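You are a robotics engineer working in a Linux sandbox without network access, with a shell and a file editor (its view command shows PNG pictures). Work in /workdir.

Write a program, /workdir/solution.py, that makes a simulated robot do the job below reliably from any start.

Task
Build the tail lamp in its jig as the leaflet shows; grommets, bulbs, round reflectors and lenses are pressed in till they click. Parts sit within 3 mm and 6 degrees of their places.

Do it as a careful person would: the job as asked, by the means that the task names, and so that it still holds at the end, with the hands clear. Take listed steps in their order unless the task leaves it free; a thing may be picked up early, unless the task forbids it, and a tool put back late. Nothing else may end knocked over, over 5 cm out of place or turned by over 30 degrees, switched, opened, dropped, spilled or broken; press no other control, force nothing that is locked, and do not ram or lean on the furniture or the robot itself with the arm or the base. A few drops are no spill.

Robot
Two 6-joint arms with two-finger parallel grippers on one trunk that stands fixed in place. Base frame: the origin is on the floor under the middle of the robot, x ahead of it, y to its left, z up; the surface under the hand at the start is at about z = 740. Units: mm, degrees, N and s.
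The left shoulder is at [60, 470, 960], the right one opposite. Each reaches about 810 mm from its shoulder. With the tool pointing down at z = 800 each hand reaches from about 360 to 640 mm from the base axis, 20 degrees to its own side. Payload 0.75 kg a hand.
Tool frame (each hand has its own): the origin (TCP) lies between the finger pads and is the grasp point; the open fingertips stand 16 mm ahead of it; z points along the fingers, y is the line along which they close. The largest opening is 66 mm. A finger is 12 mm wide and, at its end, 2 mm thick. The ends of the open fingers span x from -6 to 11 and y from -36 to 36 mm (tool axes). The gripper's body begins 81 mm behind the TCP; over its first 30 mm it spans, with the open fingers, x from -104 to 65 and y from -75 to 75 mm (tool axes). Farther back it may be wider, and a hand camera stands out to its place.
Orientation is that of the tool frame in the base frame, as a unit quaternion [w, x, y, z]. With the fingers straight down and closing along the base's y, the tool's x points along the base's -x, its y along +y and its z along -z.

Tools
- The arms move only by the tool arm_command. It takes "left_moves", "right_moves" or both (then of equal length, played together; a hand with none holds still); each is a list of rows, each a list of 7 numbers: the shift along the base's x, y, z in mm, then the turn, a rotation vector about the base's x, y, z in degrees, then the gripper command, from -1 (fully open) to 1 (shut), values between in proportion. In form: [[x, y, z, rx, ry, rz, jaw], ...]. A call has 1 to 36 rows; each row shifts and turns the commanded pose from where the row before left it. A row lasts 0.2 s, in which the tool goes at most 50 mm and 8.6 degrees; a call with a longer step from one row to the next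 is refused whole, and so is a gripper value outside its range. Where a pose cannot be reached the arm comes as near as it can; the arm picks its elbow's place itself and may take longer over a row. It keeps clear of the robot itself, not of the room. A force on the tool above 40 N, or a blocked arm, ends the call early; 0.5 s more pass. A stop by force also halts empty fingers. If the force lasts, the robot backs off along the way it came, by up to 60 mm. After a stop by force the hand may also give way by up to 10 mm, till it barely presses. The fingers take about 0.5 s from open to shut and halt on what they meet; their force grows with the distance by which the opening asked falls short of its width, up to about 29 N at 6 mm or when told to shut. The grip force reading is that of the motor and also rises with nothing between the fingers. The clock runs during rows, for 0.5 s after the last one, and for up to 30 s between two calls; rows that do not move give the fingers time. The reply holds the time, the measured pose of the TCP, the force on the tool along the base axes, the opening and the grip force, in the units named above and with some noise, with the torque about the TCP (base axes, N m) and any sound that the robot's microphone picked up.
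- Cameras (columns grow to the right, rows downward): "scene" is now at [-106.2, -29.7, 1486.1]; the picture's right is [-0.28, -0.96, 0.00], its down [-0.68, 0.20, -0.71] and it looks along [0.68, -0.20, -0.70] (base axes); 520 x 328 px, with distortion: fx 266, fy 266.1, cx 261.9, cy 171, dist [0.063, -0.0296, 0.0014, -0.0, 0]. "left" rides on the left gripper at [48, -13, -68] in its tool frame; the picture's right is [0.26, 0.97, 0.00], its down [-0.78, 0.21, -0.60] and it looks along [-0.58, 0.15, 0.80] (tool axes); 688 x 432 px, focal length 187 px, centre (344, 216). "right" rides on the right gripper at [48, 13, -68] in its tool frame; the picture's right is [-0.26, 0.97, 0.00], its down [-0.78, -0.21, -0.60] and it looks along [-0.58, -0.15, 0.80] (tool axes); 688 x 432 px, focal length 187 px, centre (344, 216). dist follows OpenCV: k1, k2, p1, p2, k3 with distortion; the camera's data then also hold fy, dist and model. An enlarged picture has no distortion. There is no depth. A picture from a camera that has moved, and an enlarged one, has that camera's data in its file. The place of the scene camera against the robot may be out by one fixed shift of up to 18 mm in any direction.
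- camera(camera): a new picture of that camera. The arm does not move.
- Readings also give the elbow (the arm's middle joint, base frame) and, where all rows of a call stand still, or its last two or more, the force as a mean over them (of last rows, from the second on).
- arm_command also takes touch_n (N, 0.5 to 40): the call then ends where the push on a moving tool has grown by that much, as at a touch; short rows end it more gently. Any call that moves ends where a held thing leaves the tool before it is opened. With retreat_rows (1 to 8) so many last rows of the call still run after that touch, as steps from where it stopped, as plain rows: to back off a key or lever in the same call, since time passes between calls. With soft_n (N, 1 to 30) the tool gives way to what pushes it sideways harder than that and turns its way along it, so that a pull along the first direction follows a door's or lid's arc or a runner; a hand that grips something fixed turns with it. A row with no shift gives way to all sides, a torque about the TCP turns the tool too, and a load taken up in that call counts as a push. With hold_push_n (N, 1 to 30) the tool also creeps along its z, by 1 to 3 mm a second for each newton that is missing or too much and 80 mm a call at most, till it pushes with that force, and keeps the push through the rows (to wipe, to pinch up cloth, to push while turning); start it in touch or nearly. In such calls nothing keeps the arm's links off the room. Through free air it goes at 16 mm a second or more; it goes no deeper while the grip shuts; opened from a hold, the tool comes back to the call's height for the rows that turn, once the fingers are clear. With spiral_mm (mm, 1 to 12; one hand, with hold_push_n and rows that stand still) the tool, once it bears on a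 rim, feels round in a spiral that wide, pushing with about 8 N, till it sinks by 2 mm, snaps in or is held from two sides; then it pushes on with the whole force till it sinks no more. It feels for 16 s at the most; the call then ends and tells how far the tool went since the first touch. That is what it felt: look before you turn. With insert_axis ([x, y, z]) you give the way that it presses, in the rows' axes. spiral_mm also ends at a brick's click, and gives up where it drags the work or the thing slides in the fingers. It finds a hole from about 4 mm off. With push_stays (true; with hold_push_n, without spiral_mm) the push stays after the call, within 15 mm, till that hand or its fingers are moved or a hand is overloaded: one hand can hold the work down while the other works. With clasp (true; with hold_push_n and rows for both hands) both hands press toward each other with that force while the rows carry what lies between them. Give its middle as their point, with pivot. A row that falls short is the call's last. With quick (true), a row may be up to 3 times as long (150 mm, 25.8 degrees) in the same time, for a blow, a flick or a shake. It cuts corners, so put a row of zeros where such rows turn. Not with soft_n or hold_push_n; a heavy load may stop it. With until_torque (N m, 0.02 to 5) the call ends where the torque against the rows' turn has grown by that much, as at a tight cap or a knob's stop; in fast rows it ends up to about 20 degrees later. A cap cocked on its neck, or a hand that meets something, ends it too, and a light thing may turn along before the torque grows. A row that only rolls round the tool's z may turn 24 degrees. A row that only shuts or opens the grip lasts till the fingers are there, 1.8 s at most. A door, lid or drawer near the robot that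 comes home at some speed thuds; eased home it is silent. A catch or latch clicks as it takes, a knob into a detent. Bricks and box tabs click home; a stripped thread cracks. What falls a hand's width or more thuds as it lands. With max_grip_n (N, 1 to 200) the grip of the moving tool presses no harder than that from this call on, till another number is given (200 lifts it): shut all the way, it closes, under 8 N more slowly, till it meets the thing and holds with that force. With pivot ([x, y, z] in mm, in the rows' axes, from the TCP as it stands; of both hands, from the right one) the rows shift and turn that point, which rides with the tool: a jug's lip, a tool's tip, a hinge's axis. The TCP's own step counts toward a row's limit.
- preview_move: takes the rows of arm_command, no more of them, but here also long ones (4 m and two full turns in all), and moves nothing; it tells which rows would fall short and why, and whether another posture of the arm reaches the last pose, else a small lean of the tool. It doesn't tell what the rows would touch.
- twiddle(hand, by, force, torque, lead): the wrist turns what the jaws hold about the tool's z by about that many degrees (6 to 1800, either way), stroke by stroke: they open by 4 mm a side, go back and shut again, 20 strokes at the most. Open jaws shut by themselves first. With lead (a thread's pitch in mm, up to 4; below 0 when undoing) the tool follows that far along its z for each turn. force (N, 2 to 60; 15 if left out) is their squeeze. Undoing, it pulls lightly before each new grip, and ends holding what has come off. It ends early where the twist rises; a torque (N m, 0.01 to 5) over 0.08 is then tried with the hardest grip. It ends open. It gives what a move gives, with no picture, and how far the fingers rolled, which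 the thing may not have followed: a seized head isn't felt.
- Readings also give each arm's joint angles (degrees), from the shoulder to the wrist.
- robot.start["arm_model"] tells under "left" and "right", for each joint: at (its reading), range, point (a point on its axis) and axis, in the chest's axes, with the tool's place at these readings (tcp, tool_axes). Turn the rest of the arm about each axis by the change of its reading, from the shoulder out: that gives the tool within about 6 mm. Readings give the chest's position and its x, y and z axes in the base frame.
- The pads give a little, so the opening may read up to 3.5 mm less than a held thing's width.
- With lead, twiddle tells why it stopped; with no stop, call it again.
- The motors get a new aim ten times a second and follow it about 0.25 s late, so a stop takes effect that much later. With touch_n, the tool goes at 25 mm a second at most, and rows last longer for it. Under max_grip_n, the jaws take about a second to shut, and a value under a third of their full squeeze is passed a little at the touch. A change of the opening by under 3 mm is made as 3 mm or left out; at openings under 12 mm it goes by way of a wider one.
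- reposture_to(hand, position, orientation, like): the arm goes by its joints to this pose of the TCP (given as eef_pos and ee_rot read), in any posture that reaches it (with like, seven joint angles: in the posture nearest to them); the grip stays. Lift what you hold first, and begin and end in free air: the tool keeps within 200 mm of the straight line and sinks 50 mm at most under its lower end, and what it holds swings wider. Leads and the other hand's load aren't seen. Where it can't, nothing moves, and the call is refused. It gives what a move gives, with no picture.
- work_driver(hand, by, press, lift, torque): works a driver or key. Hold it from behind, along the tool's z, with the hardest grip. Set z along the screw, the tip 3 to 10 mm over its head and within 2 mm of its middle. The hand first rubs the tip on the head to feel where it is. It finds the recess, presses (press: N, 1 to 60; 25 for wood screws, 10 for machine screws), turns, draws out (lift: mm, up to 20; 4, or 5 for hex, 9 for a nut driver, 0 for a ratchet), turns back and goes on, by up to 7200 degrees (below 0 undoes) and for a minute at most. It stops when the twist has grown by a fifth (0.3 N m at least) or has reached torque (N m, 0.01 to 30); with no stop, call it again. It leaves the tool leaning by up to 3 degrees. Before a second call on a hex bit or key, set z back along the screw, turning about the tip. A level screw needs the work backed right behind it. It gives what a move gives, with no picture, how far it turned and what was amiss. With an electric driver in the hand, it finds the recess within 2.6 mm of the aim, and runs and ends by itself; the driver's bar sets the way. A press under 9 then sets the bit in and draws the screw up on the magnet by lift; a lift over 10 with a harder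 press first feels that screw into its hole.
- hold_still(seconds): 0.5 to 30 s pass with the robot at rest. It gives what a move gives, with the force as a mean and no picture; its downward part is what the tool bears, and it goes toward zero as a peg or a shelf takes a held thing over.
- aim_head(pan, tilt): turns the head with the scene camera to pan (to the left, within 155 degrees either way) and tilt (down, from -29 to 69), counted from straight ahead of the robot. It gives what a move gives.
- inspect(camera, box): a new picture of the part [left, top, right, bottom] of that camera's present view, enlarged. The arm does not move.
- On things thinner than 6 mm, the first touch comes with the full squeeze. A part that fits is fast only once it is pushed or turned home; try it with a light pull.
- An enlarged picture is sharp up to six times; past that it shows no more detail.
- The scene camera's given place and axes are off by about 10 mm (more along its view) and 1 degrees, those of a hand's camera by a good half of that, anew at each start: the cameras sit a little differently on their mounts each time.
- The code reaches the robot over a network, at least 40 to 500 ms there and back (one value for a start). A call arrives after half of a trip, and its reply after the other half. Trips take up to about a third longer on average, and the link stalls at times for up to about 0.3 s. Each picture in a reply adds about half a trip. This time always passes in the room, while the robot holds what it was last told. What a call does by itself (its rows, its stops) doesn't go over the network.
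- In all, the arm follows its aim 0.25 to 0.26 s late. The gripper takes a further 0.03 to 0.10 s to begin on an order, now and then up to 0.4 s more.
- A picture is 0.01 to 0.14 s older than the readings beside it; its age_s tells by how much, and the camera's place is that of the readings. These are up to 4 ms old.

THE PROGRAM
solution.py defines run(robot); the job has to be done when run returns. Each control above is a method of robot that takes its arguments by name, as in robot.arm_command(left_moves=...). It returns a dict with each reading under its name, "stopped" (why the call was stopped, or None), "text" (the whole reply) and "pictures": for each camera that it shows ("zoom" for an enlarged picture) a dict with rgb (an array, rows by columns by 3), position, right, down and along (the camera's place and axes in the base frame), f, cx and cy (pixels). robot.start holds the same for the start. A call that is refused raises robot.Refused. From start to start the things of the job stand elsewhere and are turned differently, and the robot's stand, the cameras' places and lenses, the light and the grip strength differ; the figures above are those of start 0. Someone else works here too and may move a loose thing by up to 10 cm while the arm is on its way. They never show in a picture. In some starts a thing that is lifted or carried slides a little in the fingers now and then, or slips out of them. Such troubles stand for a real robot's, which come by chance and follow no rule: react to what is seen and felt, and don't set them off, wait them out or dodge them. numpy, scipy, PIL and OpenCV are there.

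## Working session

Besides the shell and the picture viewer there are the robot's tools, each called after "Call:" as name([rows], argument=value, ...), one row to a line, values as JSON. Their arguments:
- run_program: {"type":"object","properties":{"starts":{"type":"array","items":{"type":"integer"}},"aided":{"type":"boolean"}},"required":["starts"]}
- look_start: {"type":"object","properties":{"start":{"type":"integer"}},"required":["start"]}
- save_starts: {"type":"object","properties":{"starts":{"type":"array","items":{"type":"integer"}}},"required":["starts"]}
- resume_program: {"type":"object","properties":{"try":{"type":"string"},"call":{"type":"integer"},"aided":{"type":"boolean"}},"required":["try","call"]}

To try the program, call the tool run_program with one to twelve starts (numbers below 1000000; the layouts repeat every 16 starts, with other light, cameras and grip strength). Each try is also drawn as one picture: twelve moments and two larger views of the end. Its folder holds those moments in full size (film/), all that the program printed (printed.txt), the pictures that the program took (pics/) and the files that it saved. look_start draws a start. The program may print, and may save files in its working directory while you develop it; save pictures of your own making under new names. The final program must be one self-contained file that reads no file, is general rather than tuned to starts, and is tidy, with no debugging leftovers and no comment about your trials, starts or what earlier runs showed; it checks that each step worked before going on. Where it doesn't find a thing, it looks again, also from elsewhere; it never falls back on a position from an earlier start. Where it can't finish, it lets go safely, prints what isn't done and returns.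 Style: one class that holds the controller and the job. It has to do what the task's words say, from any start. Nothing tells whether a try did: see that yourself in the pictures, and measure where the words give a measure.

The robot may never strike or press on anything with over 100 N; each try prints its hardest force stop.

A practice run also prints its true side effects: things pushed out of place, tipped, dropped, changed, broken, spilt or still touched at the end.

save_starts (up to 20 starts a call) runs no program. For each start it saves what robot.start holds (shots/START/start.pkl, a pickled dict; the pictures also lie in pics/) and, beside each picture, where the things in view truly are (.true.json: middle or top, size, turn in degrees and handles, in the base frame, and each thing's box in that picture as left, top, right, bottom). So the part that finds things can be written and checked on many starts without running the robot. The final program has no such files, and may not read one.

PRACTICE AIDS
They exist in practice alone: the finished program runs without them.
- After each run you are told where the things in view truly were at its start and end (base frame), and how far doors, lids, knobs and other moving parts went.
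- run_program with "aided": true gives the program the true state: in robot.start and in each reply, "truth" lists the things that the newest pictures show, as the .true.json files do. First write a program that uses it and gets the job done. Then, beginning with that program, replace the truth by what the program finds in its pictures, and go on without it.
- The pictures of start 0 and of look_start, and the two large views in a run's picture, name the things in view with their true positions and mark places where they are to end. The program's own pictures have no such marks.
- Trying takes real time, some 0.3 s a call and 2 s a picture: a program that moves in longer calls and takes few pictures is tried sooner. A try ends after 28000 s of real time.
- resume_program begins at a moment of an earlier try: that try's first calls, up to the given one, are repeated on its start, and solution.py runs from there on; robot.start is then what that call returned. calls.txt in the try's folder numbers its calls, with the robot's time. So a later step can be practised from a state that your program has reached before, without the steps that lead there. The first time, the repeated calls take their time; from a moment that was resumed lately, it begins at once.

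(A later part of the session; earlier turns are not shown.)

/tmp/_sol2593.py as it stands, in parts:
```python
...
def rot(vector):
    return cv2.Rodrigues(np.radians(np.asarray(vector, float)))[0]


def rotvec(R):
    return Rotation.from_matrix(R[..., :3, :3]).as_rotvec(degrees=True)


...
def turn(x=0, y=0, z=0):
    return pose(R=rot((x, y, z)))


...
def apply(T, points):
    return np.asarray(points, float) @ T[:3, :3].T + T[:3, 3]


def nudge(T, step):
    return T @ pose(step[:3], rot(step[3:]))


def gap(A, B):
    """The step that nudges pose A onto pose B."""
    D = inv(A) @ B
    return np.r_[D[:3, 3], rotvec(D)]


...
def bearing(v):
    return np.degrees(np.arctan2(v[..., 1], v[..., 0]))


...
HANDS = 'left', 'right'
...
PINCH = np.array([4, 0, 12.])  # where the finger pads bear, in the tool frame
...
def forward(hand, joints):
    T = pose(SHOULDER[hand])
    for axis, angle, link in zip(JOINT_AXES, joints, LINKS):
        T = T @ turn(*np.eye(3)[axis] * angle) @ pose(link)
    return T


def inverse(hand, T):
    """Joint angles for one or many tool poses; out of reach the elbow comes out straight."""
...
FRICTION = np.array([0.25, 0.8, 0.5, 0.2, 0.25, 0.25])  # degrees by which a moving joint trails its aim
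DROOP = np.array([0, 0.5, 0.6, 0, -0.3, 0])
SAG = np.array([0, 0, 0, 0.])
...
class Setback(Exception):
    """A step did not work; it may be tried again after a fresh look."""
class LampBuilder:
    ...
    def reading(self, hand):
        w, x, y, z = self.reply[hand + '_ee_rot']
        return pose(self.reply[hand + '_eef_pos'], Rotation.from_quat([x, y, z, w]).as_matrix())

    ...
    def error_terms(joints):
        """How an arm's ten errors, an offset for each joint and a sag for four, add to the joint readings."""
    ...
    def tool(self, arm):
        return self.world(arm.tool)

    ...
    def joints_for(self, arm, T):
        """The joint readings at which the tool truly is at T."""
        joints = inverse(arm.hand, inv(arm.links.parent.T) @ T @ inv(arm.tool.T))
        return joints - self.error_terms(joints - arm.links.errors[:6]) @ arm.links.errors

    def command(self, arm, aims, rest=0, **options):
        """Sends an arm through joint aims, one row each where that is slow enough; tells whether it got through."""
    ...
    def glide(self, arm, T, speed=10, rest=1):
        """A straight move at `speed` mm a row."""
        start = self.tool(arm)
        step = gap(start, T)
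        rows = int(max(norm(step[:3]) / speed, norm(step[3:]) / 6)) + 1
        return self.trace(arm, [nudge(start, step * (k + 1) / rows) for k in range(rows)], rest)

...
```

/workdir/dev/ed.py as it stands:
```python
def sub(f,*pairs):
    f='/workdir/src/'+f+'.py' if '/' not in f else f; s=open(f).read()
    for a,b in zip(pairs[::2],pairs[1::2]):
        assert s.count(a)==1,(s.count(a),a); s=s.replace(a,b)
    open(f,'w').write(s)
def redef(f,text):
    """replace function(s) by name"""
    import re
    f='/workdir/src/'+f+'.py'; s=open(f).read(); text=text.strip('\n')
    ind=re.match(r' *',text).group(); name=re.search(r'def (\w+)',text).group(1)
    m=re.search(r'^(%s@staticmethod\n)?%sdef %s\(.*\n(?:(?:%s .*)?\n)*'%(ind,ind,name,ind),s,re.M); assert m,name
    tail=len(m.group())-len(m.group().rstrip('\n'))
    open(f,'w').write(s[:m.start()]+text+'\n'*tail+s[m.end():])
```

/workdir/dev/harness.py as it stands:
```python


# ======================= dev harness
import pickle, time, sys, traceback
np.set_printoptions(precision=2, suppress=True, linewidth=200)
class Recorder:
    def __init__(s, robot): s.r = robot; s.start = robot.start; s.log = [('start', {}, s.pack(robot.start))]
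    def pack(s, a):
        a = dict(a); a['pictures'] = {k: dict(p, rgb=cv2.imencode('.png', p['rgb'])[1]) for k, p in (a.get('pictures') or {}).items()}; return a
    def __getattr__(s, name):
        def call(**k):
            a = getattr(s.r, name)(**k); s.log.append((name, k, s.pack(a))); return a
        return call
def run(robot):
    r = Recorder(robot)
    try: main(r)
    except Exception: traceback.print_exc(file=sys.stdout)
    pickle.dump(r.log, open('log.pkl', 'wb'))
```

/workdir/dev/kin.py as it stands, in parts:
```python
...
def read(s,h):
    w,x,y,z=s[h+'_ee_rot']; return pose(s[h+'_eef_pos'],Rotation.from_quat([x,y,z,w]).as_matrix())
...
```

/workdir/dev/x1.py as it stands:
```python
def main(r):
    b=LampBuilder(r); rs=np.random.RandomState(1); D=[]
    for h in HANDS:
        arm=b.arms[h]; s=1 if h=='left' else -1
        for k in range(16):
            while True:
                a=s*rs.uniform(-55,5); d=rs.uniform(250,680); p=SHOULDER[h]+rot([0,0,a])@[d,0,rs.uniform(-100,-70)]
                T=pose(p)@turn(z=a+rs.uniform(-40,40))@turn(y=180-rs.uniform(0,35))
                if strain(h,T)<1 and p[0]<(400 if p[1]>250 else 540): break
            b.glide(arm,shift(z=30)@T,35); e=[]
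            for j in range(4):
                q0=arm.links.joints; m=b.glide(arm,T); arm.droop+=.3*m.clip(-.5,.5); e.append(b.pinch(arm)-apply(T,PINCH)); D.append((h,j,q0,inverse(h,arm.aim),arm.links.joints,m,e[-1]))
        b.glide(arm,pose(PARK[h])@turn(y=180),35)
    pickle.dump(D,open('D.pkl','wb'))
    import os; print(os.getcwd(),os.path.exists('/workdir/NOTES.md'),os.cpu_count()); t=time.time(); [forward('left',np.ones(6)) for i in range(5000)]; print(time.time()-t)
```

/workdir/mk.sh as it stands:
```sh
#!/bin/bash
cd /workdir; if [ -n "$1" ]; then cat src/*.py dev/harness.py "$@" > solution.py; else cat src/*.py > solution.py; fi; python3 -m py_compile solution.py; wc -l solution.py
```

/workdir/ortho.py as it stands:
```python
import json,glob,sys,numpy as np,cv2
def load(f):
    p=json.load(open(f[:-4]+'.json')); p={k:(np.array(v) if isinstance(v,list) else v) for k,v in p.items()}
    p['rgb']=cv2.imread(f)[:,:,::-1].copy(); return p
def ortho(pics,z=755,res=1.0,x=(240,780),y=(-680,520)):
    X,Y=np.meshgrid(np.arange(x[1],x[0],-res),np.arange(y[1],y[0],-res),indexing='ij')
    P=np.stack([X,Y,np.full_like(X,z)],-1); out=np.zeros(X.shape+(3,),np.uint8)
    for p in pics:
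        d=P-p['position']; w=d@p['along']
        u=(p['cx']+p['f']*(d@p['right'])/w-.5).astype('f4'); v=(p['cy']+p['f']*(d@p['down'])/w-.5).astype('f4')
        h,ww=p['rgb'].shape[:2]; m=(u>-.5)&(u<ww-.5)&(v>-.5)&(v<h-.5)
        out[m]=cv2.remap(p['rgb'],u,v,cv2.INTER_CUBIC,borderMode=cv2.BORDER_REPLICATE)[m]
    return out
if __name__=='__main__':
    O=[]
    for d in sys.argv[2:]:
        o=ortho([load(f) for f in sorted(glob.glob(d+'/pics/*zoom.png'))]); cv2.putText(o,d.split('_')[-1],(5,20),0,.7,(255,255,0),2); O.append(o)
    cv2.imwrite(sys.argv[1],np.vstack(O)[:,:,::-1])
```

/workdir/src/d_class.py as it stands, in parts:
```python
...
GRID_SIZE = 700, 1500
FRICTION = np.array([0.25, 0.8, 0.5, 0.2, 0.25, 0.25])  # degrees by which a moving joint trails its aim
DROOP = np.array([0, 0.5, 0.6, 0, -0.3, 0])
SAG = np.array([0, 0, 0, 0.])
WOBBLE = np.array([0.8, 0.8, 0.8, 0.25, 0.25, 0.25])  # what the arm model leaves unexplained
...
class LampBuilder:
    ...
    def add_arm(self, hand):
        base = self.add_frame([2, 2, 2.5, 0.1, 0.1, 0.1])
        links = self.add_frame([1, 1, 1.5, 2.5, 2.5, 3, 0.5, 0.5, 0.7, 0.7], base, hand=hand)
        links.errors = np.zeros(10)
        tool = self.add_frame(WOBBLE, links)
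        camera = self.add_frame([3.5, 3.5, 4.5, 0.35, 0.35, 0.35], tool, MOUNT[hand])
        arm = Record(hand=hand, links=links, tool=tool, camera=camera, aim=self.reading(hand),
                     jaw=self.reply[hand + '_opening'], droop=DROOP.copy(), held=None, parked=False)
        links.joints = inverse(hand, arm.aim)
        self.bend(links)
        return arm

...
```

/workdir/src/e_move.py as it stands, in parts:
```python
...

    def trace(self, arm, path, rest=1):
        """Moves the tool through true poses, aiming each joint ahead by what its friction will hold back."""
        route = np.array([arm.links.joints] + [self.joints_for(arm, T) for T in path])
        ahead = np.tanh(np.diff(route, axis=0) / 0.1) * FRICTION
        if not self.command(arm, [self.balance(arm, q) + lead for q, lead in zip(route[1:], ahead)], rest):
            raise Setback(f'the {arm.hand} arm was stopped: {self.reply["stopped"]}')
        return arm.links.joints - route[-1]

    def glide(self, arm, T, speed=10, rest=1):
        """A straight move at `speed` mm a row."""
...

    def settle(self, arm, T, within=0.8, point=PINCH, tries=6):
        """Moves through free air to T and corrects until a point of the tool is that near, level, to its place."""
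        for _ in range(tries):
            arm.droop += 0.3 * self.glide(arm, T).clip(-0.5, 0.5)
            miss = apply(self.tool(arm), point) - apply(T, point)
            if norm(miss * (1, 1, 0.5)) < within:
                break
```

```bash
cd /workdir && python3 - <<'E'
exec(open('dev/base.py').read())
for st in (0,1):
  D=pickle.load(open(f'runs/014_start{st}/D.pkl','rb'))
  for d in D[3::4][st::1+st]:
    A,B=forward(d[0],d[3]),forward(d[0],d[4]); print(d[0][0],A[:3,3].round(),'yaw %4d'%bearing(-A[:,0]),'base',B[:3,3]-A[:3,3],rotvec(B@inv(A)),'tool',gap(A,B))
E
```

```text
l [271. 219. 865.] yaw  -58 base [ 0.61  0.46 12.32] [-0.96  1.03 -0.25] tool [ -3.75   0.79 -11.73   1.39  -0.28  -0.19]
l [534. 197. 863.] yaw    0 base [-4.02  0.82  3.51] [-0.36  0.63 -0.02] tool [ 3.94  0.87 -3.59  0.35  0.63  0.01]
l [338. 142. 881.] yaw  -47 base [1.18 1.67 8.37] [-0.76  1.   -0.38] tool [-3.    2.08 -7.81  1.29  0.12 -0.16]
l [500. 147. 888.] yaw  -75 base [-1.82  1.69 -6.55] [ 0.21  3.19 -0.4 ] tool [ 4.79 -1.48  4.89  2.9   1.04 -0.96]
l [381.  29. 869.] yaw  -73 base [-2.62  3.25 -2.99] [ 0.37  2.54 -0.8 ] tool [ 4.61 -1.62  1.56  2.46  1.09  0.06]
l [368.  74. 861.] yaw  -45 base [-1.99  4.16  4.98] [-0.26  1.07 -0.8 ] tool [ 1.81  1.6  -6.35  1.2   0.56  0.33]
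l [341. 146. 877.] yaw  -56 base [0.81 0.98 4.3 ] [-0.53  1.6   0.14] tool [ 0.18  1.34 -4.28  1.62  0.45 -0.2 ]
l [370. 467. 857.] yaw   23 base [ 0.05 -2.37 11.7 ] [-1.34 -0.8  -0.72] tool [ -2.06  -1.98 -11.59   1.67  -0.21   0.31]
l [524.   8. 883.] yaw  -24 base [ -6.46   2.54 -20.5 ] [ 1.12  2.54 -0.72] tool [15.72 -0.45 14.87  0.36  2.77  0.64]
l [447. 191. 883.] yaw  -47 base [-0.88  3.05  3.23] [-0.44  1.71 -0.58] tool [ 0.71  1.51 -4.21  1.63  0.83 -0.31]
l [282. 251. 880.] yaw  -29 base [-1.98  2.94  9.4 ] [-0.87  0.9   0.11] tool [ 2.68  1.83 -9.51  1.19  0.36 -0.16]
l [515.  74. 881.] yaw  -11 base [ -4.73  -0.34 -11.43] [ 0.42  1.58 -0.61] tool [ 9.44 -1.19  7.91  0.2   1.63  0.57]
l [345. 356. 853.] yaw  -52 base [-0.37  1.1  10.65] [-1.1   1.35  0.24] tool [  0.94   0.59 -10.66   1.74  -0.03  -0.26]
l [291. 208. 878.] yaw  -43 base [0.06 2.12 4.95] [-0.16  1.69 -0.27] tool [ 1.27  1.69 -4.95  1.29  1.1   0.26]
l [393. 406. 871.] yaw   26 base [-3.88 -0.15  8.61] [-0.83  0.01 -1.01] tool [-1.25  1.61 -9.22  1.14  0.38  0.5 ]
l [416. 166. 881.] yaw  -13 base [-3.4   3.32 -3.64] [0.02 1.42 0.04] tool [ 4.52  2.39  3.12  0.31  1.38 -0.06]
r [ 224. -242.  872.] yaw   62 base [ 2.06 -2.57  2.64] [ 0.34 -0.03 -0.21] tool [ 0.39 -3.01 -2.93 -0.05 -0.32  0.24]
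r [ 391. -368.  892.] yaw  -17 base [-5.37 -0.9  -6.84] [-0.95  1.    0.07] tool [ 5.99 -2.62  5.81  1.18  0.66 -0.27]
r [ 522. -245.  889.] yaw   60 base [ -2.91  -2.69 -12.52] [-0.03  1.4   0.  ] tool [ 9.99  1.41  8.4  -1.01  0.72  0.64]
r [ 299. -360.  894.] yaw   50 base [-1.97 -1.61 -1.59] [0.02 0.64 0.05] tool [ 2.55  0.54  1.51 -0.51  0.39 -0.04]
r [ 343. -190.  871.] yaw   69 base [-2.38 -4.34 -7.45] [-0.28  1.17  0.07] tool [ 6.42  0.79  6.17 -0.99  0.67  0.14]
r [ 492. -248.  893.] yaw    9 base [ -1.58   1.07 -11.14] [-0.97  0.66  0.08] tool [ 4.81  1.24 10.15  0.78  0.82 -0.33]
r [ 500. -156.  887.] yaw   26 base [ -1.9   -0.3  -14.55] [-0.93  0.81  0.03] tool [ 5.72  0.45 13.51  0.45  1.14 -0.15]
r [ 387. -387.  874.] yaw    1 base [-1.44 -0.78 -0.21] [-0.41 -0.23  0.05] tool [ 1.39 -0.74 -0.5   0.35 -0.22 -0.23]
r [ 537. -441.  886.] yaw    9 base [-1.53  2.27 -2.3 ] [0.2  0.16 0.29] tool [ 2.02  2.48  1.58 -0.33  0.13 -0.17]
r [ 319. -147.  864.] yaw   89 base [ 1.09 -3.9  -1.08] [ 0.03  1.06 -0.21] tool [ 4.   -1.08  0.65 -1.03 -0.03  0.33]
r [ 421. -287.  878.] yaw   34 base [ -6.74  -1.81 -11.77] [-0.6   1.31 -0.04] tool [ 8.95  2.36 10.08 -0.23  1.42  0.09]
r [ 509. -211.  882.] yaw   -2 base [ -2.49  -1.   -15.45] [-1.37  0.87 -0.17] tool [ 7.38 -1.35 13.77  1.38  0.82 -0.29]
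r [ 344. -329.  879.] yaw   29 base [-0.61  0.01  1.52] [ 0.16 -0.27  0.25] tool [-0.11  0.31 -1.61 -0.1  -0.32 -0.22]
r [456. -53. 883.] yaw   47 base [ -1.24  -3.22 -17.79] [-1.06  1.18 -0.13] tool [11.39 -1.32 14.03 -0.08  1.58  0.19]
r [ 290. -154.  891.] yaw   81 base [ 1.55 -1.89 -4.32] [ 0.08  0.95 -0.19] tool [ 2.98 -1.76  3.56 -0.84  0.06  0.49]
r [ 277. -323.  866.] yaw   53 base [ 0.06 -2.17 -0.86] [ 0.13  0.07 -0.45] tool [ 1.73 -1.33  0.84 -0.13 -0.06  0.45]
l [538. 196. 877.] yaw    0 base [ -7.11   2.1  -13.05] [ 0.33  1.77 -0.  ] tool [ 7.7   2.19 12.69 -0.34  1.76  0.01]
l [501. 146. 891.] yaw  -75 base [-1.76  3.27 -8.67] [ 0.43  3.13 -0.3 ] tool [ 7.11 -1.1   6.1   2.75  1.23 -1.  ]
l [369.  72. 863.] yaw  -45 base [-3.22  7.34  0.92] [-0.37  1.28 -0.51] tool [ 6.37  2.92 -4.    1.28  0.64 -0.03]
l [375. 465. 861.] yaw   23 base [-6.08  1.47  5.84] [-1.03 -0.03 -0.07] tool [ 3.35  3.87 -6.86  0.95  0.39 -0.16]
l [451. 191. 886.] yaw  -47 base [-4.54  2.07  1.25] [-0.48  1.8  -0.93] tool [ 3.24 -1.85 -3.55  1.89  0.87 -0.07]
l [516.  73. 878.] yaw  -11 base [-6.01  3.98 -9.85] [ 0.16  1.   -0.65] tool [10.5   2.74  5.58  0.34  1.01  0.55]
l [292. 207. 875.] yaw  -43 base [-3.06  2.67  6.07] [-0.97  0.91  0.21] tool [ 4.03 -0.07 -6.1   1.33 -0.01 -0.22]
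l [414. 166. 883.] yaw  -14 base [-2.32  4.51 -6.88] [0.13 1.36 0.12] tool [ 4.14  3.72  6.49  0.2   1.35 -0.13]
r [ 388. -369.  883.] yaw  -17 base [-2.89  0.48  0.12] [-0.35 -0.13  0.17] tool [ 2.84 -0.41 -0.58  0.26 -0.23 -0.22]
r [ 302. -359.  888.] yaw   51 base [-4.66 -3.24  1.64] [ 0.59  0.99 -0.23] tool [ 5.43  1.56 -1.74 -1.14  0.17  0.24]
r [ 498. -245.  895.] yaw    9 base [ -6.82  -1.61 -11.41] [-0.76  0.96  0.26] tool [10.28 -0.44  8.56  0.47  1.08 -0.43]
r [ 387. -387.  870.] yaw    1 base [-1.61  1.14  4.44] [ 0.57 -0.75  0.39] tool [-0.65  1.15 -4.68 -0.66 -0.77 -0.09]
r [ 319. -147.  864.] yaw   90 base [ 1.14 -3.57 -1.96] [ 0.19  1.02 -0.65] tool [ 3.76 -1.1   1.59 -0.94 -0.17  0.76]
r [ 511. -212.  879.] yaw   -2 base [ -4.82  -0.8  -12.34] [-0.67  0.98  0.02] tool [ 8.59 -1.07 10.07  0.66  0.95 -0.24]
r [461. -51. 885.] yaw   48 base [ -5.54  -5.33 -20.77] [-1.04  1.79  0.15] tool [16.86  0.73 14.34 -0.63  1.97  0.16]
r [ 280. -323.  863.] yaw   53 base [-3.11 -2.21  2.23] [0.71 0.7  0.16] tool [ 3.6   1.13 -2.31 -0.99 -0.15 -0.15]
```

```bash
cd /workdir && cat > dev/t5.py <<'E'
exec(open('dev/base.py').read())
from scipy.optimize import least_squares
G=[]
for f in sorted(glob.glob('runs/%s_*/D.pkl'%sys.argv[1])):
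    D=pickle.load(open(f,'rb'))
    for h in HANDS:
        S=[d for d in D if d[0]==h and d[1]>0]; q0,a,q=(np.array([d[i] for d in S]) for i in(2,3,4))
        G.append((h,q0,np.array([forward(h,x) for x in a]),q,np.array([LampBuilder.error_terms(x)[:,6:].sum(1) for x in q])))
def res(x):
    b,w,sl,cr=x[:24].reshape(4,6); R=[]
    for i,(h,q0,A,q,L) in enumerate(G):
        o=x[24+6*i:30+6*i]; A=A.copy(); A[:,:3,:3]=rot(o[3:])@A[:,:3,:3]; A[:,:3,3]+=o[:3]
        c=inverse(h,A)+b+sl*L; m=np.clip(q0,c-abs(w),c+abs(w)); R.append(m+cr*(c-m)-q)
    return np.vstack(R)
x0=np.r_[DROOP,FRICTION,np.zeros(6),np.full(6,.1),np.zeros(6*len(G))]
o=least_squares(lambda x:np.r_[res(x).ravel(),(x-x0)*np.r_[[.05]*6,[3]*6,[.05]*6,[10]*6,[.01]*6*len(G)]],x0); print(o.x.reshape(-1,6)); print(res(o.x).std(0))
E
python3 dev/t5.py 014; python3 - <<'E'
exec(open('/workdir/dev/base.py').read())
for i in range(6):
    s=pickle.load(open(f'/workdir/shots/{i}/start.pkl','rb')); b=LampBuilder(Record(start=s)); print([(s[h+'_eef_pos'],rotvec(b.reading(h)@turn(y=180))) for h in HANDS])
E
```

```text
[[ 0.13  0.46 -0.19 -0.22  0.66 -0.45]
 [ 0.72  0.96  1.    0.7   0.84  0.87]
 [ 0.    1.51 -0.08 -1.05  0.26 -0.  ]
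 [ 0.08  0.12  0.11  0.09  0.1   0.07]
 [-2.65 -0.78  5.36 -0.52  0.71 -1.28]
 [-1.42 -2.71 -5.03 -0.01  0.54 -0.7 ]
 [-2.46  2.25  0.96 -0.32  0.64 -1.12]
 [-2.1  -2.34 -3.85  0.39  0.54 -0.58]]
[0.1  0.15 0.22 0.27 0.34 0.26]
[([284.3, -39.5, 950.0], array([ 1.15,  0.57, -0.46])), ([336.1, -453.5, 997.5], array([-0.11,  1.03,  0.23]))]
[([287.8, 26.2, 1035.8], array([ 1.26,  0.57, -0.23])), ([371.1, -314.0, 1051.8], array([-0.57,  1.15,  0.23]))]
[([285.3, -36.7, 950.3], array([ 1.26,  0.57, -0.46])), ([389.9, -429.7, 1018.7], array([-0.23,  1.03,  0.11]))]
[([352.4, 8.4, 948.9], array([ 1.26,  0.8 , -0.34])), ([358.1, -391.9, 1022.7], array([-0.34,  0.92, -0.11]))]
[([286.6, 34.0, 1056.8], array([ 1.15,  0.69, -0.34])), ([411.0, -378.6, 986.7], array([-0.46,  1.15,  0.23]))]
[([351.6, -4.7, 949.2], array([ 1.26,  0.8 , -0.46])), ([448.9, -355.3, 989.5], array([-0.34,  1.15,  0.11]))]
```

```bash
cd /workdir && python3 - <<'E'
exec(open('dev/base.py').read())
D=pickle.load(open('runs/014_start0/D.pkl','rb'))
for d in D[68:104]:
    t=d[4]-d[5]; print(d[1],'from',(d[2]-t).round() if d[1]==0 else '','aim',d[3]-t,'got',d[5],d[6].round(1))
E
```

```text
0 from [ 1. -3. -3. -1.  7.  0.] aim [ 0.29  0.67 -0.06 -0.31 -0.21  0.47] got [ 0.8   0.33 -0.12 -1.36  0.01  1.65] [ 0.4  1.4 -1. ]
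1 from  aim [ 0.13 -1.03 -0.1  -0.15  0.    0.2 ] got [ 0.7  -0.52  0.01 -0.98  0.01  1.38] [0.6 1.9 3.3]
2 from  aim [-0.02  0.72 -0.57  0.   -0.    0.05] got [ 0.49  0.2   0.06 -0.88 -0.02  1.04] [-0.4  0.4 -1.2]
3 from  aim [-0.17 -0.91 -0.79  0.15  0.09 -0.1 ] got [ 0.35 -0.34 -0.04 -0.67  0.12  0.84] [0.5 0.5 2.3]
0 from [-0. -2. -2. -2.  4.  3.] aim [ 0.18  0.76 -0.03  0.3  -0.25 -0.25] got [-0.35  0.95 -0.13  1.61  0.23 -1.13] [ 0.1  0.2 -6.1]
1 from  aim [ 0.33 -0.99 -0.06 -0.25 -0.31  0.4 ] got [-0.34  0.49  0.28  1.15 -0.03 -1.1 ] [-0.8 -1.2 -4.7]
2 from  aim [ 0.43 -1.14 -1.07 -0.4   0.02  0.55] got [-0.04  0.12  0.01  0.75 -0.03 -0.28] [ 0.1  1.1 -0.3]
3 from  aim [ 0.29 -1.03 -0.63 -0.55  0.01  0.63] got [-0.1   0.14 -0.08  0.46  0.02 -0.46] [ 0.6  0.2 -0.3]
0 from [-0. -5. -3. -0.  7. -0.] aim [ 0.31  0.38 -0.05 -0.36 -0.31  0.56] got [-0.06 -0.44 -0.13  0.02 -0.1  -0.17] [1.8 0.6 2.5]
1 from  aim [ 0.38  0.51 -0.08 -0.53  0.16  0.81] got [-0.04 -0.32 -0.05  0.01  0.04 -0.14] [0.7 0.2 1.6]
2 from  aim [ 0.34  0.61 -0.25 -0.52 -0.14  0.83] got [-0.05  0.15 -0.03 -0.    0.13 -0.04] [-0.4 -0.4 -0.5]
3 from  aim [ 0.37 -0.95 -0.34 -0.49 -0.29  0.72] got [ 0.01 -0.84 -0.1  -0.12 -0.07  0.08] [2.1 0.6 4.2]
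0 from [-0. -3. -3. -1.  5.  1.] aim [ 0.36  0.72  0.04 -0.26 -0.31  0.35] got [-0.02  0.67 -0.26  0.28 -0.01  0.01] [ 0.1  0.8 -3.2]
1 from  aim [ 0.32 -1.03  0.12 -0.74 -0.03  0.57] got [-0.08 -0.05  0.03 -0.23  0.   -0.25] [ 0.6 -0.9  0.2]
2 from  aim [ 0.45  0.17 -0.52 -0.28 -0.06  0.92] got [-0.1   0.05  0.09  0.43 -0.19 -0.33] [-0.1  0.3 -0.5]
3 from  aim [ 0.51 -0.58 -0.78 -0.8   0.24  1.02] got [-0.07  0.07 -0.08  0.26  0.08 -0.32] [ 0.1  0.3 -0. ]
0 from [ 0. -2. -2. -1.  5.  0.] aim [ 0.13  0.55  0.11 -0.48 -0.27  0.66] got [ 0.42  0.58 -0.01 -1.33 -0.23  1.09] [ 0.3  0.4 -4.2]
1 from  aim [-0.03 -1.2  -0.32 -0.33  0.29  0.47] got [ 0.38  0.13  0.14 -1.07 -0.32  1.1 ] [ 0.1  0.7 -1.3]
2 from  aim [-0.14 -1.13 -0.88 -0.18  0.39  0.32] got [ 0.19  0.15 -0.51 -0.7   0.6   0.84] [1.  0.1 1.2]
3 from  aim [-0.19 -1.21  0.22 -0.03 -0.25  0.17] got [ 0.26  0.13  0.27 -0.92 -0.5   1.04] [ 0.2  0.1 -1.9]
0 from [ 0. -1. -3.  0.  5. -0.] aim [-0.05  0.27  0.14 -0.13 -0.1   0.35] got [ 0.05  0.49  0.42 -0.47 -0.63  0.55] [-0.2 -1.2 -6.3]
1 from  aim [-0.15 -1.47 -0.98  0.26  0.55 -0.13] got [ 0.05  0.08  0.1  -0.13  0.1   0.46] [-0.8 -0.6 -1.3]
2 from  aim [-0.16 -1.21 -0.88  0.27  0.07 -0.27] got [ 0.05  0.12 -0.13 -0.19  0.18  0.48] [-0.  -0.2 -0.5]
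3 from  aim [-0.18 -1.4  -0.05  0.35 -0.02 -0.41] got [ 0.03  0.04  0.2  -0.05 -0.5  -0.06] [ 0.4  0.5 -1.1]
0 from [ 0. -6. -3.  6.  7. -6.] aim [-0.08  0.06 -0.04 -0.03  0.11  0.11] got [ 0.08 -0.42  0.05 -1.53  0.32  1.49] [ 0.5 -1.6  2.3]
1 from  aim [-0.27  0.18 -0.78  0.52  0.01 -0.54] got [ 0.07 -0.19 -0.03 -0.22  0.2   0.71] [ 0.1 -0.1  1.1]
2 from  aim [-0.27  0.21 -0.39  0.58 -0.04 -0.69] got [ 0.03 -0.12 -0.02 -0.91  0.    0.73] [ 0.9 -0.6  1.1]
3 from  aim [-0.2   0.14 -0.44  0.74  0.19 -0.84] got [ 0.05 -0.09 -0.02 -0.99  0.14  0.8 ] [ 0.6 -0.9  0.8]
0 from [-0. -2. -2.  0.  5.  0.] aim [ 0.02  0.3  -0.03  0.5  -0.09 -0.75] got [-0.25  0.19  0.12  1.12 -0.44 -1.15] [ 0.6 -0.1 -1.5]
1 from  aim [ 0.18 -1.32 -0.98  0.34  0.54 -0.34] got [ 0.   -0.05 -0.04  0.2   0.01 -0.3 ] [0.3 0.4 0.6]
2 from  aim [-0.07 -0.2  -0.37  0.28  0.27 -0.26] got [ 0.07 -0.07 -0.02  0.51 -0.09 -0.22] [0.5 1.5 0.9]
3 from  aim [-0.24 -0.03 -0.45  0.13  0.5  -0.19] got [-0.06  0.05 -0.09  0.62  0.24 -0.65] [-0.3  0.7 -0.2]
0 from [-0. -3. -2.  1.  5. -0.] aim [ 0.13  0.26 -0.02 -0.   -0.01 -0.07] got [-0.48  0.08 -0.15  0.78  0.26 -1.07] [ 1.  -0.7  0.2]
1 from  aim [ 0.32 -1.1  -0.02 -0.17 -0.08  0.11] got [-0.41 -0.08  0.03  0.62 -0.23 -0.85] [ 1.6 -0.   0.6]
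2 from  aim [ 0.44 -0.02 -0.64 -0.32  0.48  0.26] got [-0.35 -0.04 -0.12  0.47  0.68 -0.73] [-0.2 -1.8  0.7]
3 from  aim [ 0.55 -0.26 -0.04 -0.46 -0.17  0.41] got [-0.35 -0.14  0.02  0.61  0.41 -0.83] [-0.3 -1.3  0.9]
```

```bash
cd /workdir && sed -i 's/A\[:,:3,:3\]=rot(o\[3:\])@A\[:,:3,:3\]/A[:,:3,:3]=A[:,:3,:3]@rot(o[3:])/; s/\[3\]\*6/[1]*6/; s/\[10\]\*6/[3]*6/' dev/t5.py && python3 dev/t5.py 014
```

```text
[[-0.06  1.07  0.91  0.   -0.23 -0.01]
 [ 0.41  0.78  0.6   0.17  0.11  0.5 ]
 [-0.    0.63  1.43  0.16  0.29 -0.  ]
 [ 0.14  0.15  0.18  0.12  0.11  0.24]
 [ 2.27 -1.43 15.07  1.48 -0.62  0.01]
 [ 3.31  1.47  5.46  0.01 -1.01 -0.04]
 [ 2.    0.51 12.28  1.35 -0.76 -0.37]
 [ 1.97  0.55  6.84 -0.45 -1.04  0.19]]
[0.07 0.13 0.15 0.21 0.21 0.21]
```

```bash
cd /workdir && python3 - <<'E'
exec(open('/workdir/dev/ed.py').read())
sub('d_class',"[0.25, 0.8, 0.5, 0.2, 0.25, 0.25]","[0.28, 0.66, 0.46, 0.15, 0.12, 0.3]","[0, 0.5, 0.6, 0, -0.3, 0])","[0, 1.07, 0.91, 0, -0.23, 0])  # degrees by which the joints hang off their aim at mid reach","[0, 0, 0, 0.])","[0.63, 1.43, 0.2, 0.3])  # and how that grows with their levers",
"aim=self.reading(hand),\n                     jaw=self.reply[hand + '_opening'], droop=DROOP.copy(), held=None, parked=False)\n        links.joints = inverse(hand, arm.aim)\n","jaw=self.reply[hand + '_opening'], held=None)\n        links.joints = inverse(hand, self.reading(hand))\n        arm.aim = forward(hand, self.balance(links.joints))\n")
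redef('e_move','''
    def balance(self, joints):
        """The aim under which the joints stay at these readings."""
        return joints - DROOP - self.error_terms(joints)[:, 6:] @ SAG
''')
redef('e_move','''
    def trace(self, arm, path, rest=1):
        """Moves the tool through true poses, aiming each joint ahead by what its friction will hold back."""
        route = np.array([arm.links.joints] + [self.joints_for(arm, T) for T in path])
        ahead = (4 * np.diff(route, axis=0)).clip(-FRICTION, FRICTION)
        if not self.command(arm, [self.balance(q) + lead for q, lead in zip(route[1:], ahead)], rest):
            raise Setback(f'the {arm.hand} arm was stopped: {self.reply["stopped"]}')
        return arm.links.joints - route[-1]
''')
redef('e_move','''
    def settle(self, arm, T, within=0.8, point=PINCH, tries=6):
        """Moves through free air to T and corrects until a point of the tool is that near to its place."""
        for _ in range(tries):
            trust = 0.3 if norm(gap(self.tool(arm), T)) < 8 else 0.1
            self.glide(arm, T)
            arm.aim = nudge(arm.aim, trust * gap(T, self.tool(arm)).clip(-3, 3))
            if norm((apply(self.tool(arm), point) - apply(T, point)) * (1, 1, 0.5)) < within:
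                break
''')
sub('dev/x1.py',"m=b.glide(arm,T); arm.droop+=.3*m.clip(-.5,.5);","b.settle(arm,T,tries=1); m=arm.links.joints-b.joints_for(arm,T);","    import os;","    for j in range(4):\n        E=np.array([d[6] for d in D if d[1]==j]); M=np.array([d[5] for d in D if d[1]==j]); S=np.array([np.sign(d[4]-d[5]-d[2]) for d in D if d[1]==j]); print(j,E.mean(0),E.std(0),'joint',M.std(0),(M*S).mean(0),'P(<.8)',np.mean(norm(E*(1,1,.5),axis=1)<.8))\n    #")
E
./mk.sh dev/x1.py
```

```text
945 solution.py
```

Call:
run_program(starts=[2], aided=true)

```text
start 2: the program ran to its end; ended at 272 s after 162 calls; force stops 0; side effects: none; picture: runs/015_start2/film.png
truly, at the start (base frame, mm): lamp jig middle [420.0, -86.0, 756.0], turned -4.0 degrees; lamp housing middle [585.0, 200.0, 764.0], turned -86.0 degrees; reflector bowl middle [330.0, -282.0, 762.0], turned -92.0 degrees; reflector bowl middle [526.0, -407.0, 762.0], turned -163.0 degrees; reflector bowl middle [628.0, -510.0, 753.0], turned 80.0 degrees; reflector bowl middle [512.0, -535.0, 762.0], turned -15.0 degrees; steel collar middle [380.0, -448.0, 761.0], turned -180.0 degrees; steel collar middle [423.0, -434.0, 761.0], turned -112.0 degrees; steel collar middle [384.0, -557.0, 761.0], turned 24.0 degrees; amber bulb middle [360.0, -517.0, 770.0], turned 135.0 degrees; white bulb middle [451.0, -356.0, 770.0], turned -90.0 degrees; white bulb middle [512.0, -473.0, 770.0], turned 50.0 degrees; amber bulb middle [504.0, -606.0, 761.0], turned 105.0 degrees; amber lens middle [418.0, 90.0, 767.0], turned -90.0 degrees; red lens middle [442.0, 222.0, 767.0], turned -90.0 degrees; amber lens middle [333.0, 90.0, 767.0], turned -90.0 degrees
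truly, at the end (base frame, mm): lamp jig middle [420.0, -86.0, 756.0], turned -4.0 degrees; lamp housing middle [585.0, 200.0, 764.0], turned -86.0 degrees; reflector bowl middle [330.0, -282.0, 762.0], turned -92.0 degrees; reflector bowl middle [526.0, -407.0, 762.0], turned -163.0 degrees; reflector bowl middle [628.0, -510.0, 753.0], turned 80.0 degrees; reflector bowl middle [512.0, -535.0, 762.0], turned -15.0 degrees; steel collar middle [380.0, -448.0, 761.0], turned -180.0 degrees; steel collar middle [384.0, -557.0, 761.0], turned 24.0 degrees; amber bulb middle [360.0, -517.0, 770.0], turned 135.0 degrees; white bulb middle [451.0, -356.0, 770.0], turned -90.0 degrees; white bulb middle [512.0, -473.0, 770.0], turned 50.0 degrees; amber bulb middle [504.0, -606.0, 761.0], turned 105.0 degrees; amber lens middle [418.0, 90.0, 767.0], turned -90.0 degrees; red lens middle [442.0, 222.0, 767.0], turned -90.0 degrees; amber lens middle [333.0, 90.0, 767.0], turned -90.0 degrees; round reflector middle [324.0, 331.0, 749.0], turned -6.0 degrees
0 [-0.49  0.06 -1.08] [0.67 0.77 2.11] joint [0.13 0.35 0.19 0.34 0.29 0.44] [-0.09  0.13  0.16 -0.09  0.22 -0.04] P(<.8) 0.15625
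1 [0.04 0.03 0.16] [0.73 0.61 1.24] joint [0.12 0.18 0.14 0.31 0.18 0.35] [-0.06 -0.06  0.03 -0.04  0.01 -0.06] P(<.8) 0.40625
2 [ 0.09  0.06 -0.15] [0.66 0.64 1.08] joint [0.08 0.18 0.12 0.25 0.23 0.26] [-0.03 -0.02 -0.    0.06  0.02  0.04] P(<.8) 0.40625
3 [ 0.04 -0.03 -0.1 ] [0.67 0.57 1.05] joint [0.07 0.13 0.15 0.27 0.21 0.35] [-0.04 -0.    0.03 -0.01 -0.03  0.08] P(<.8) 0.5
```

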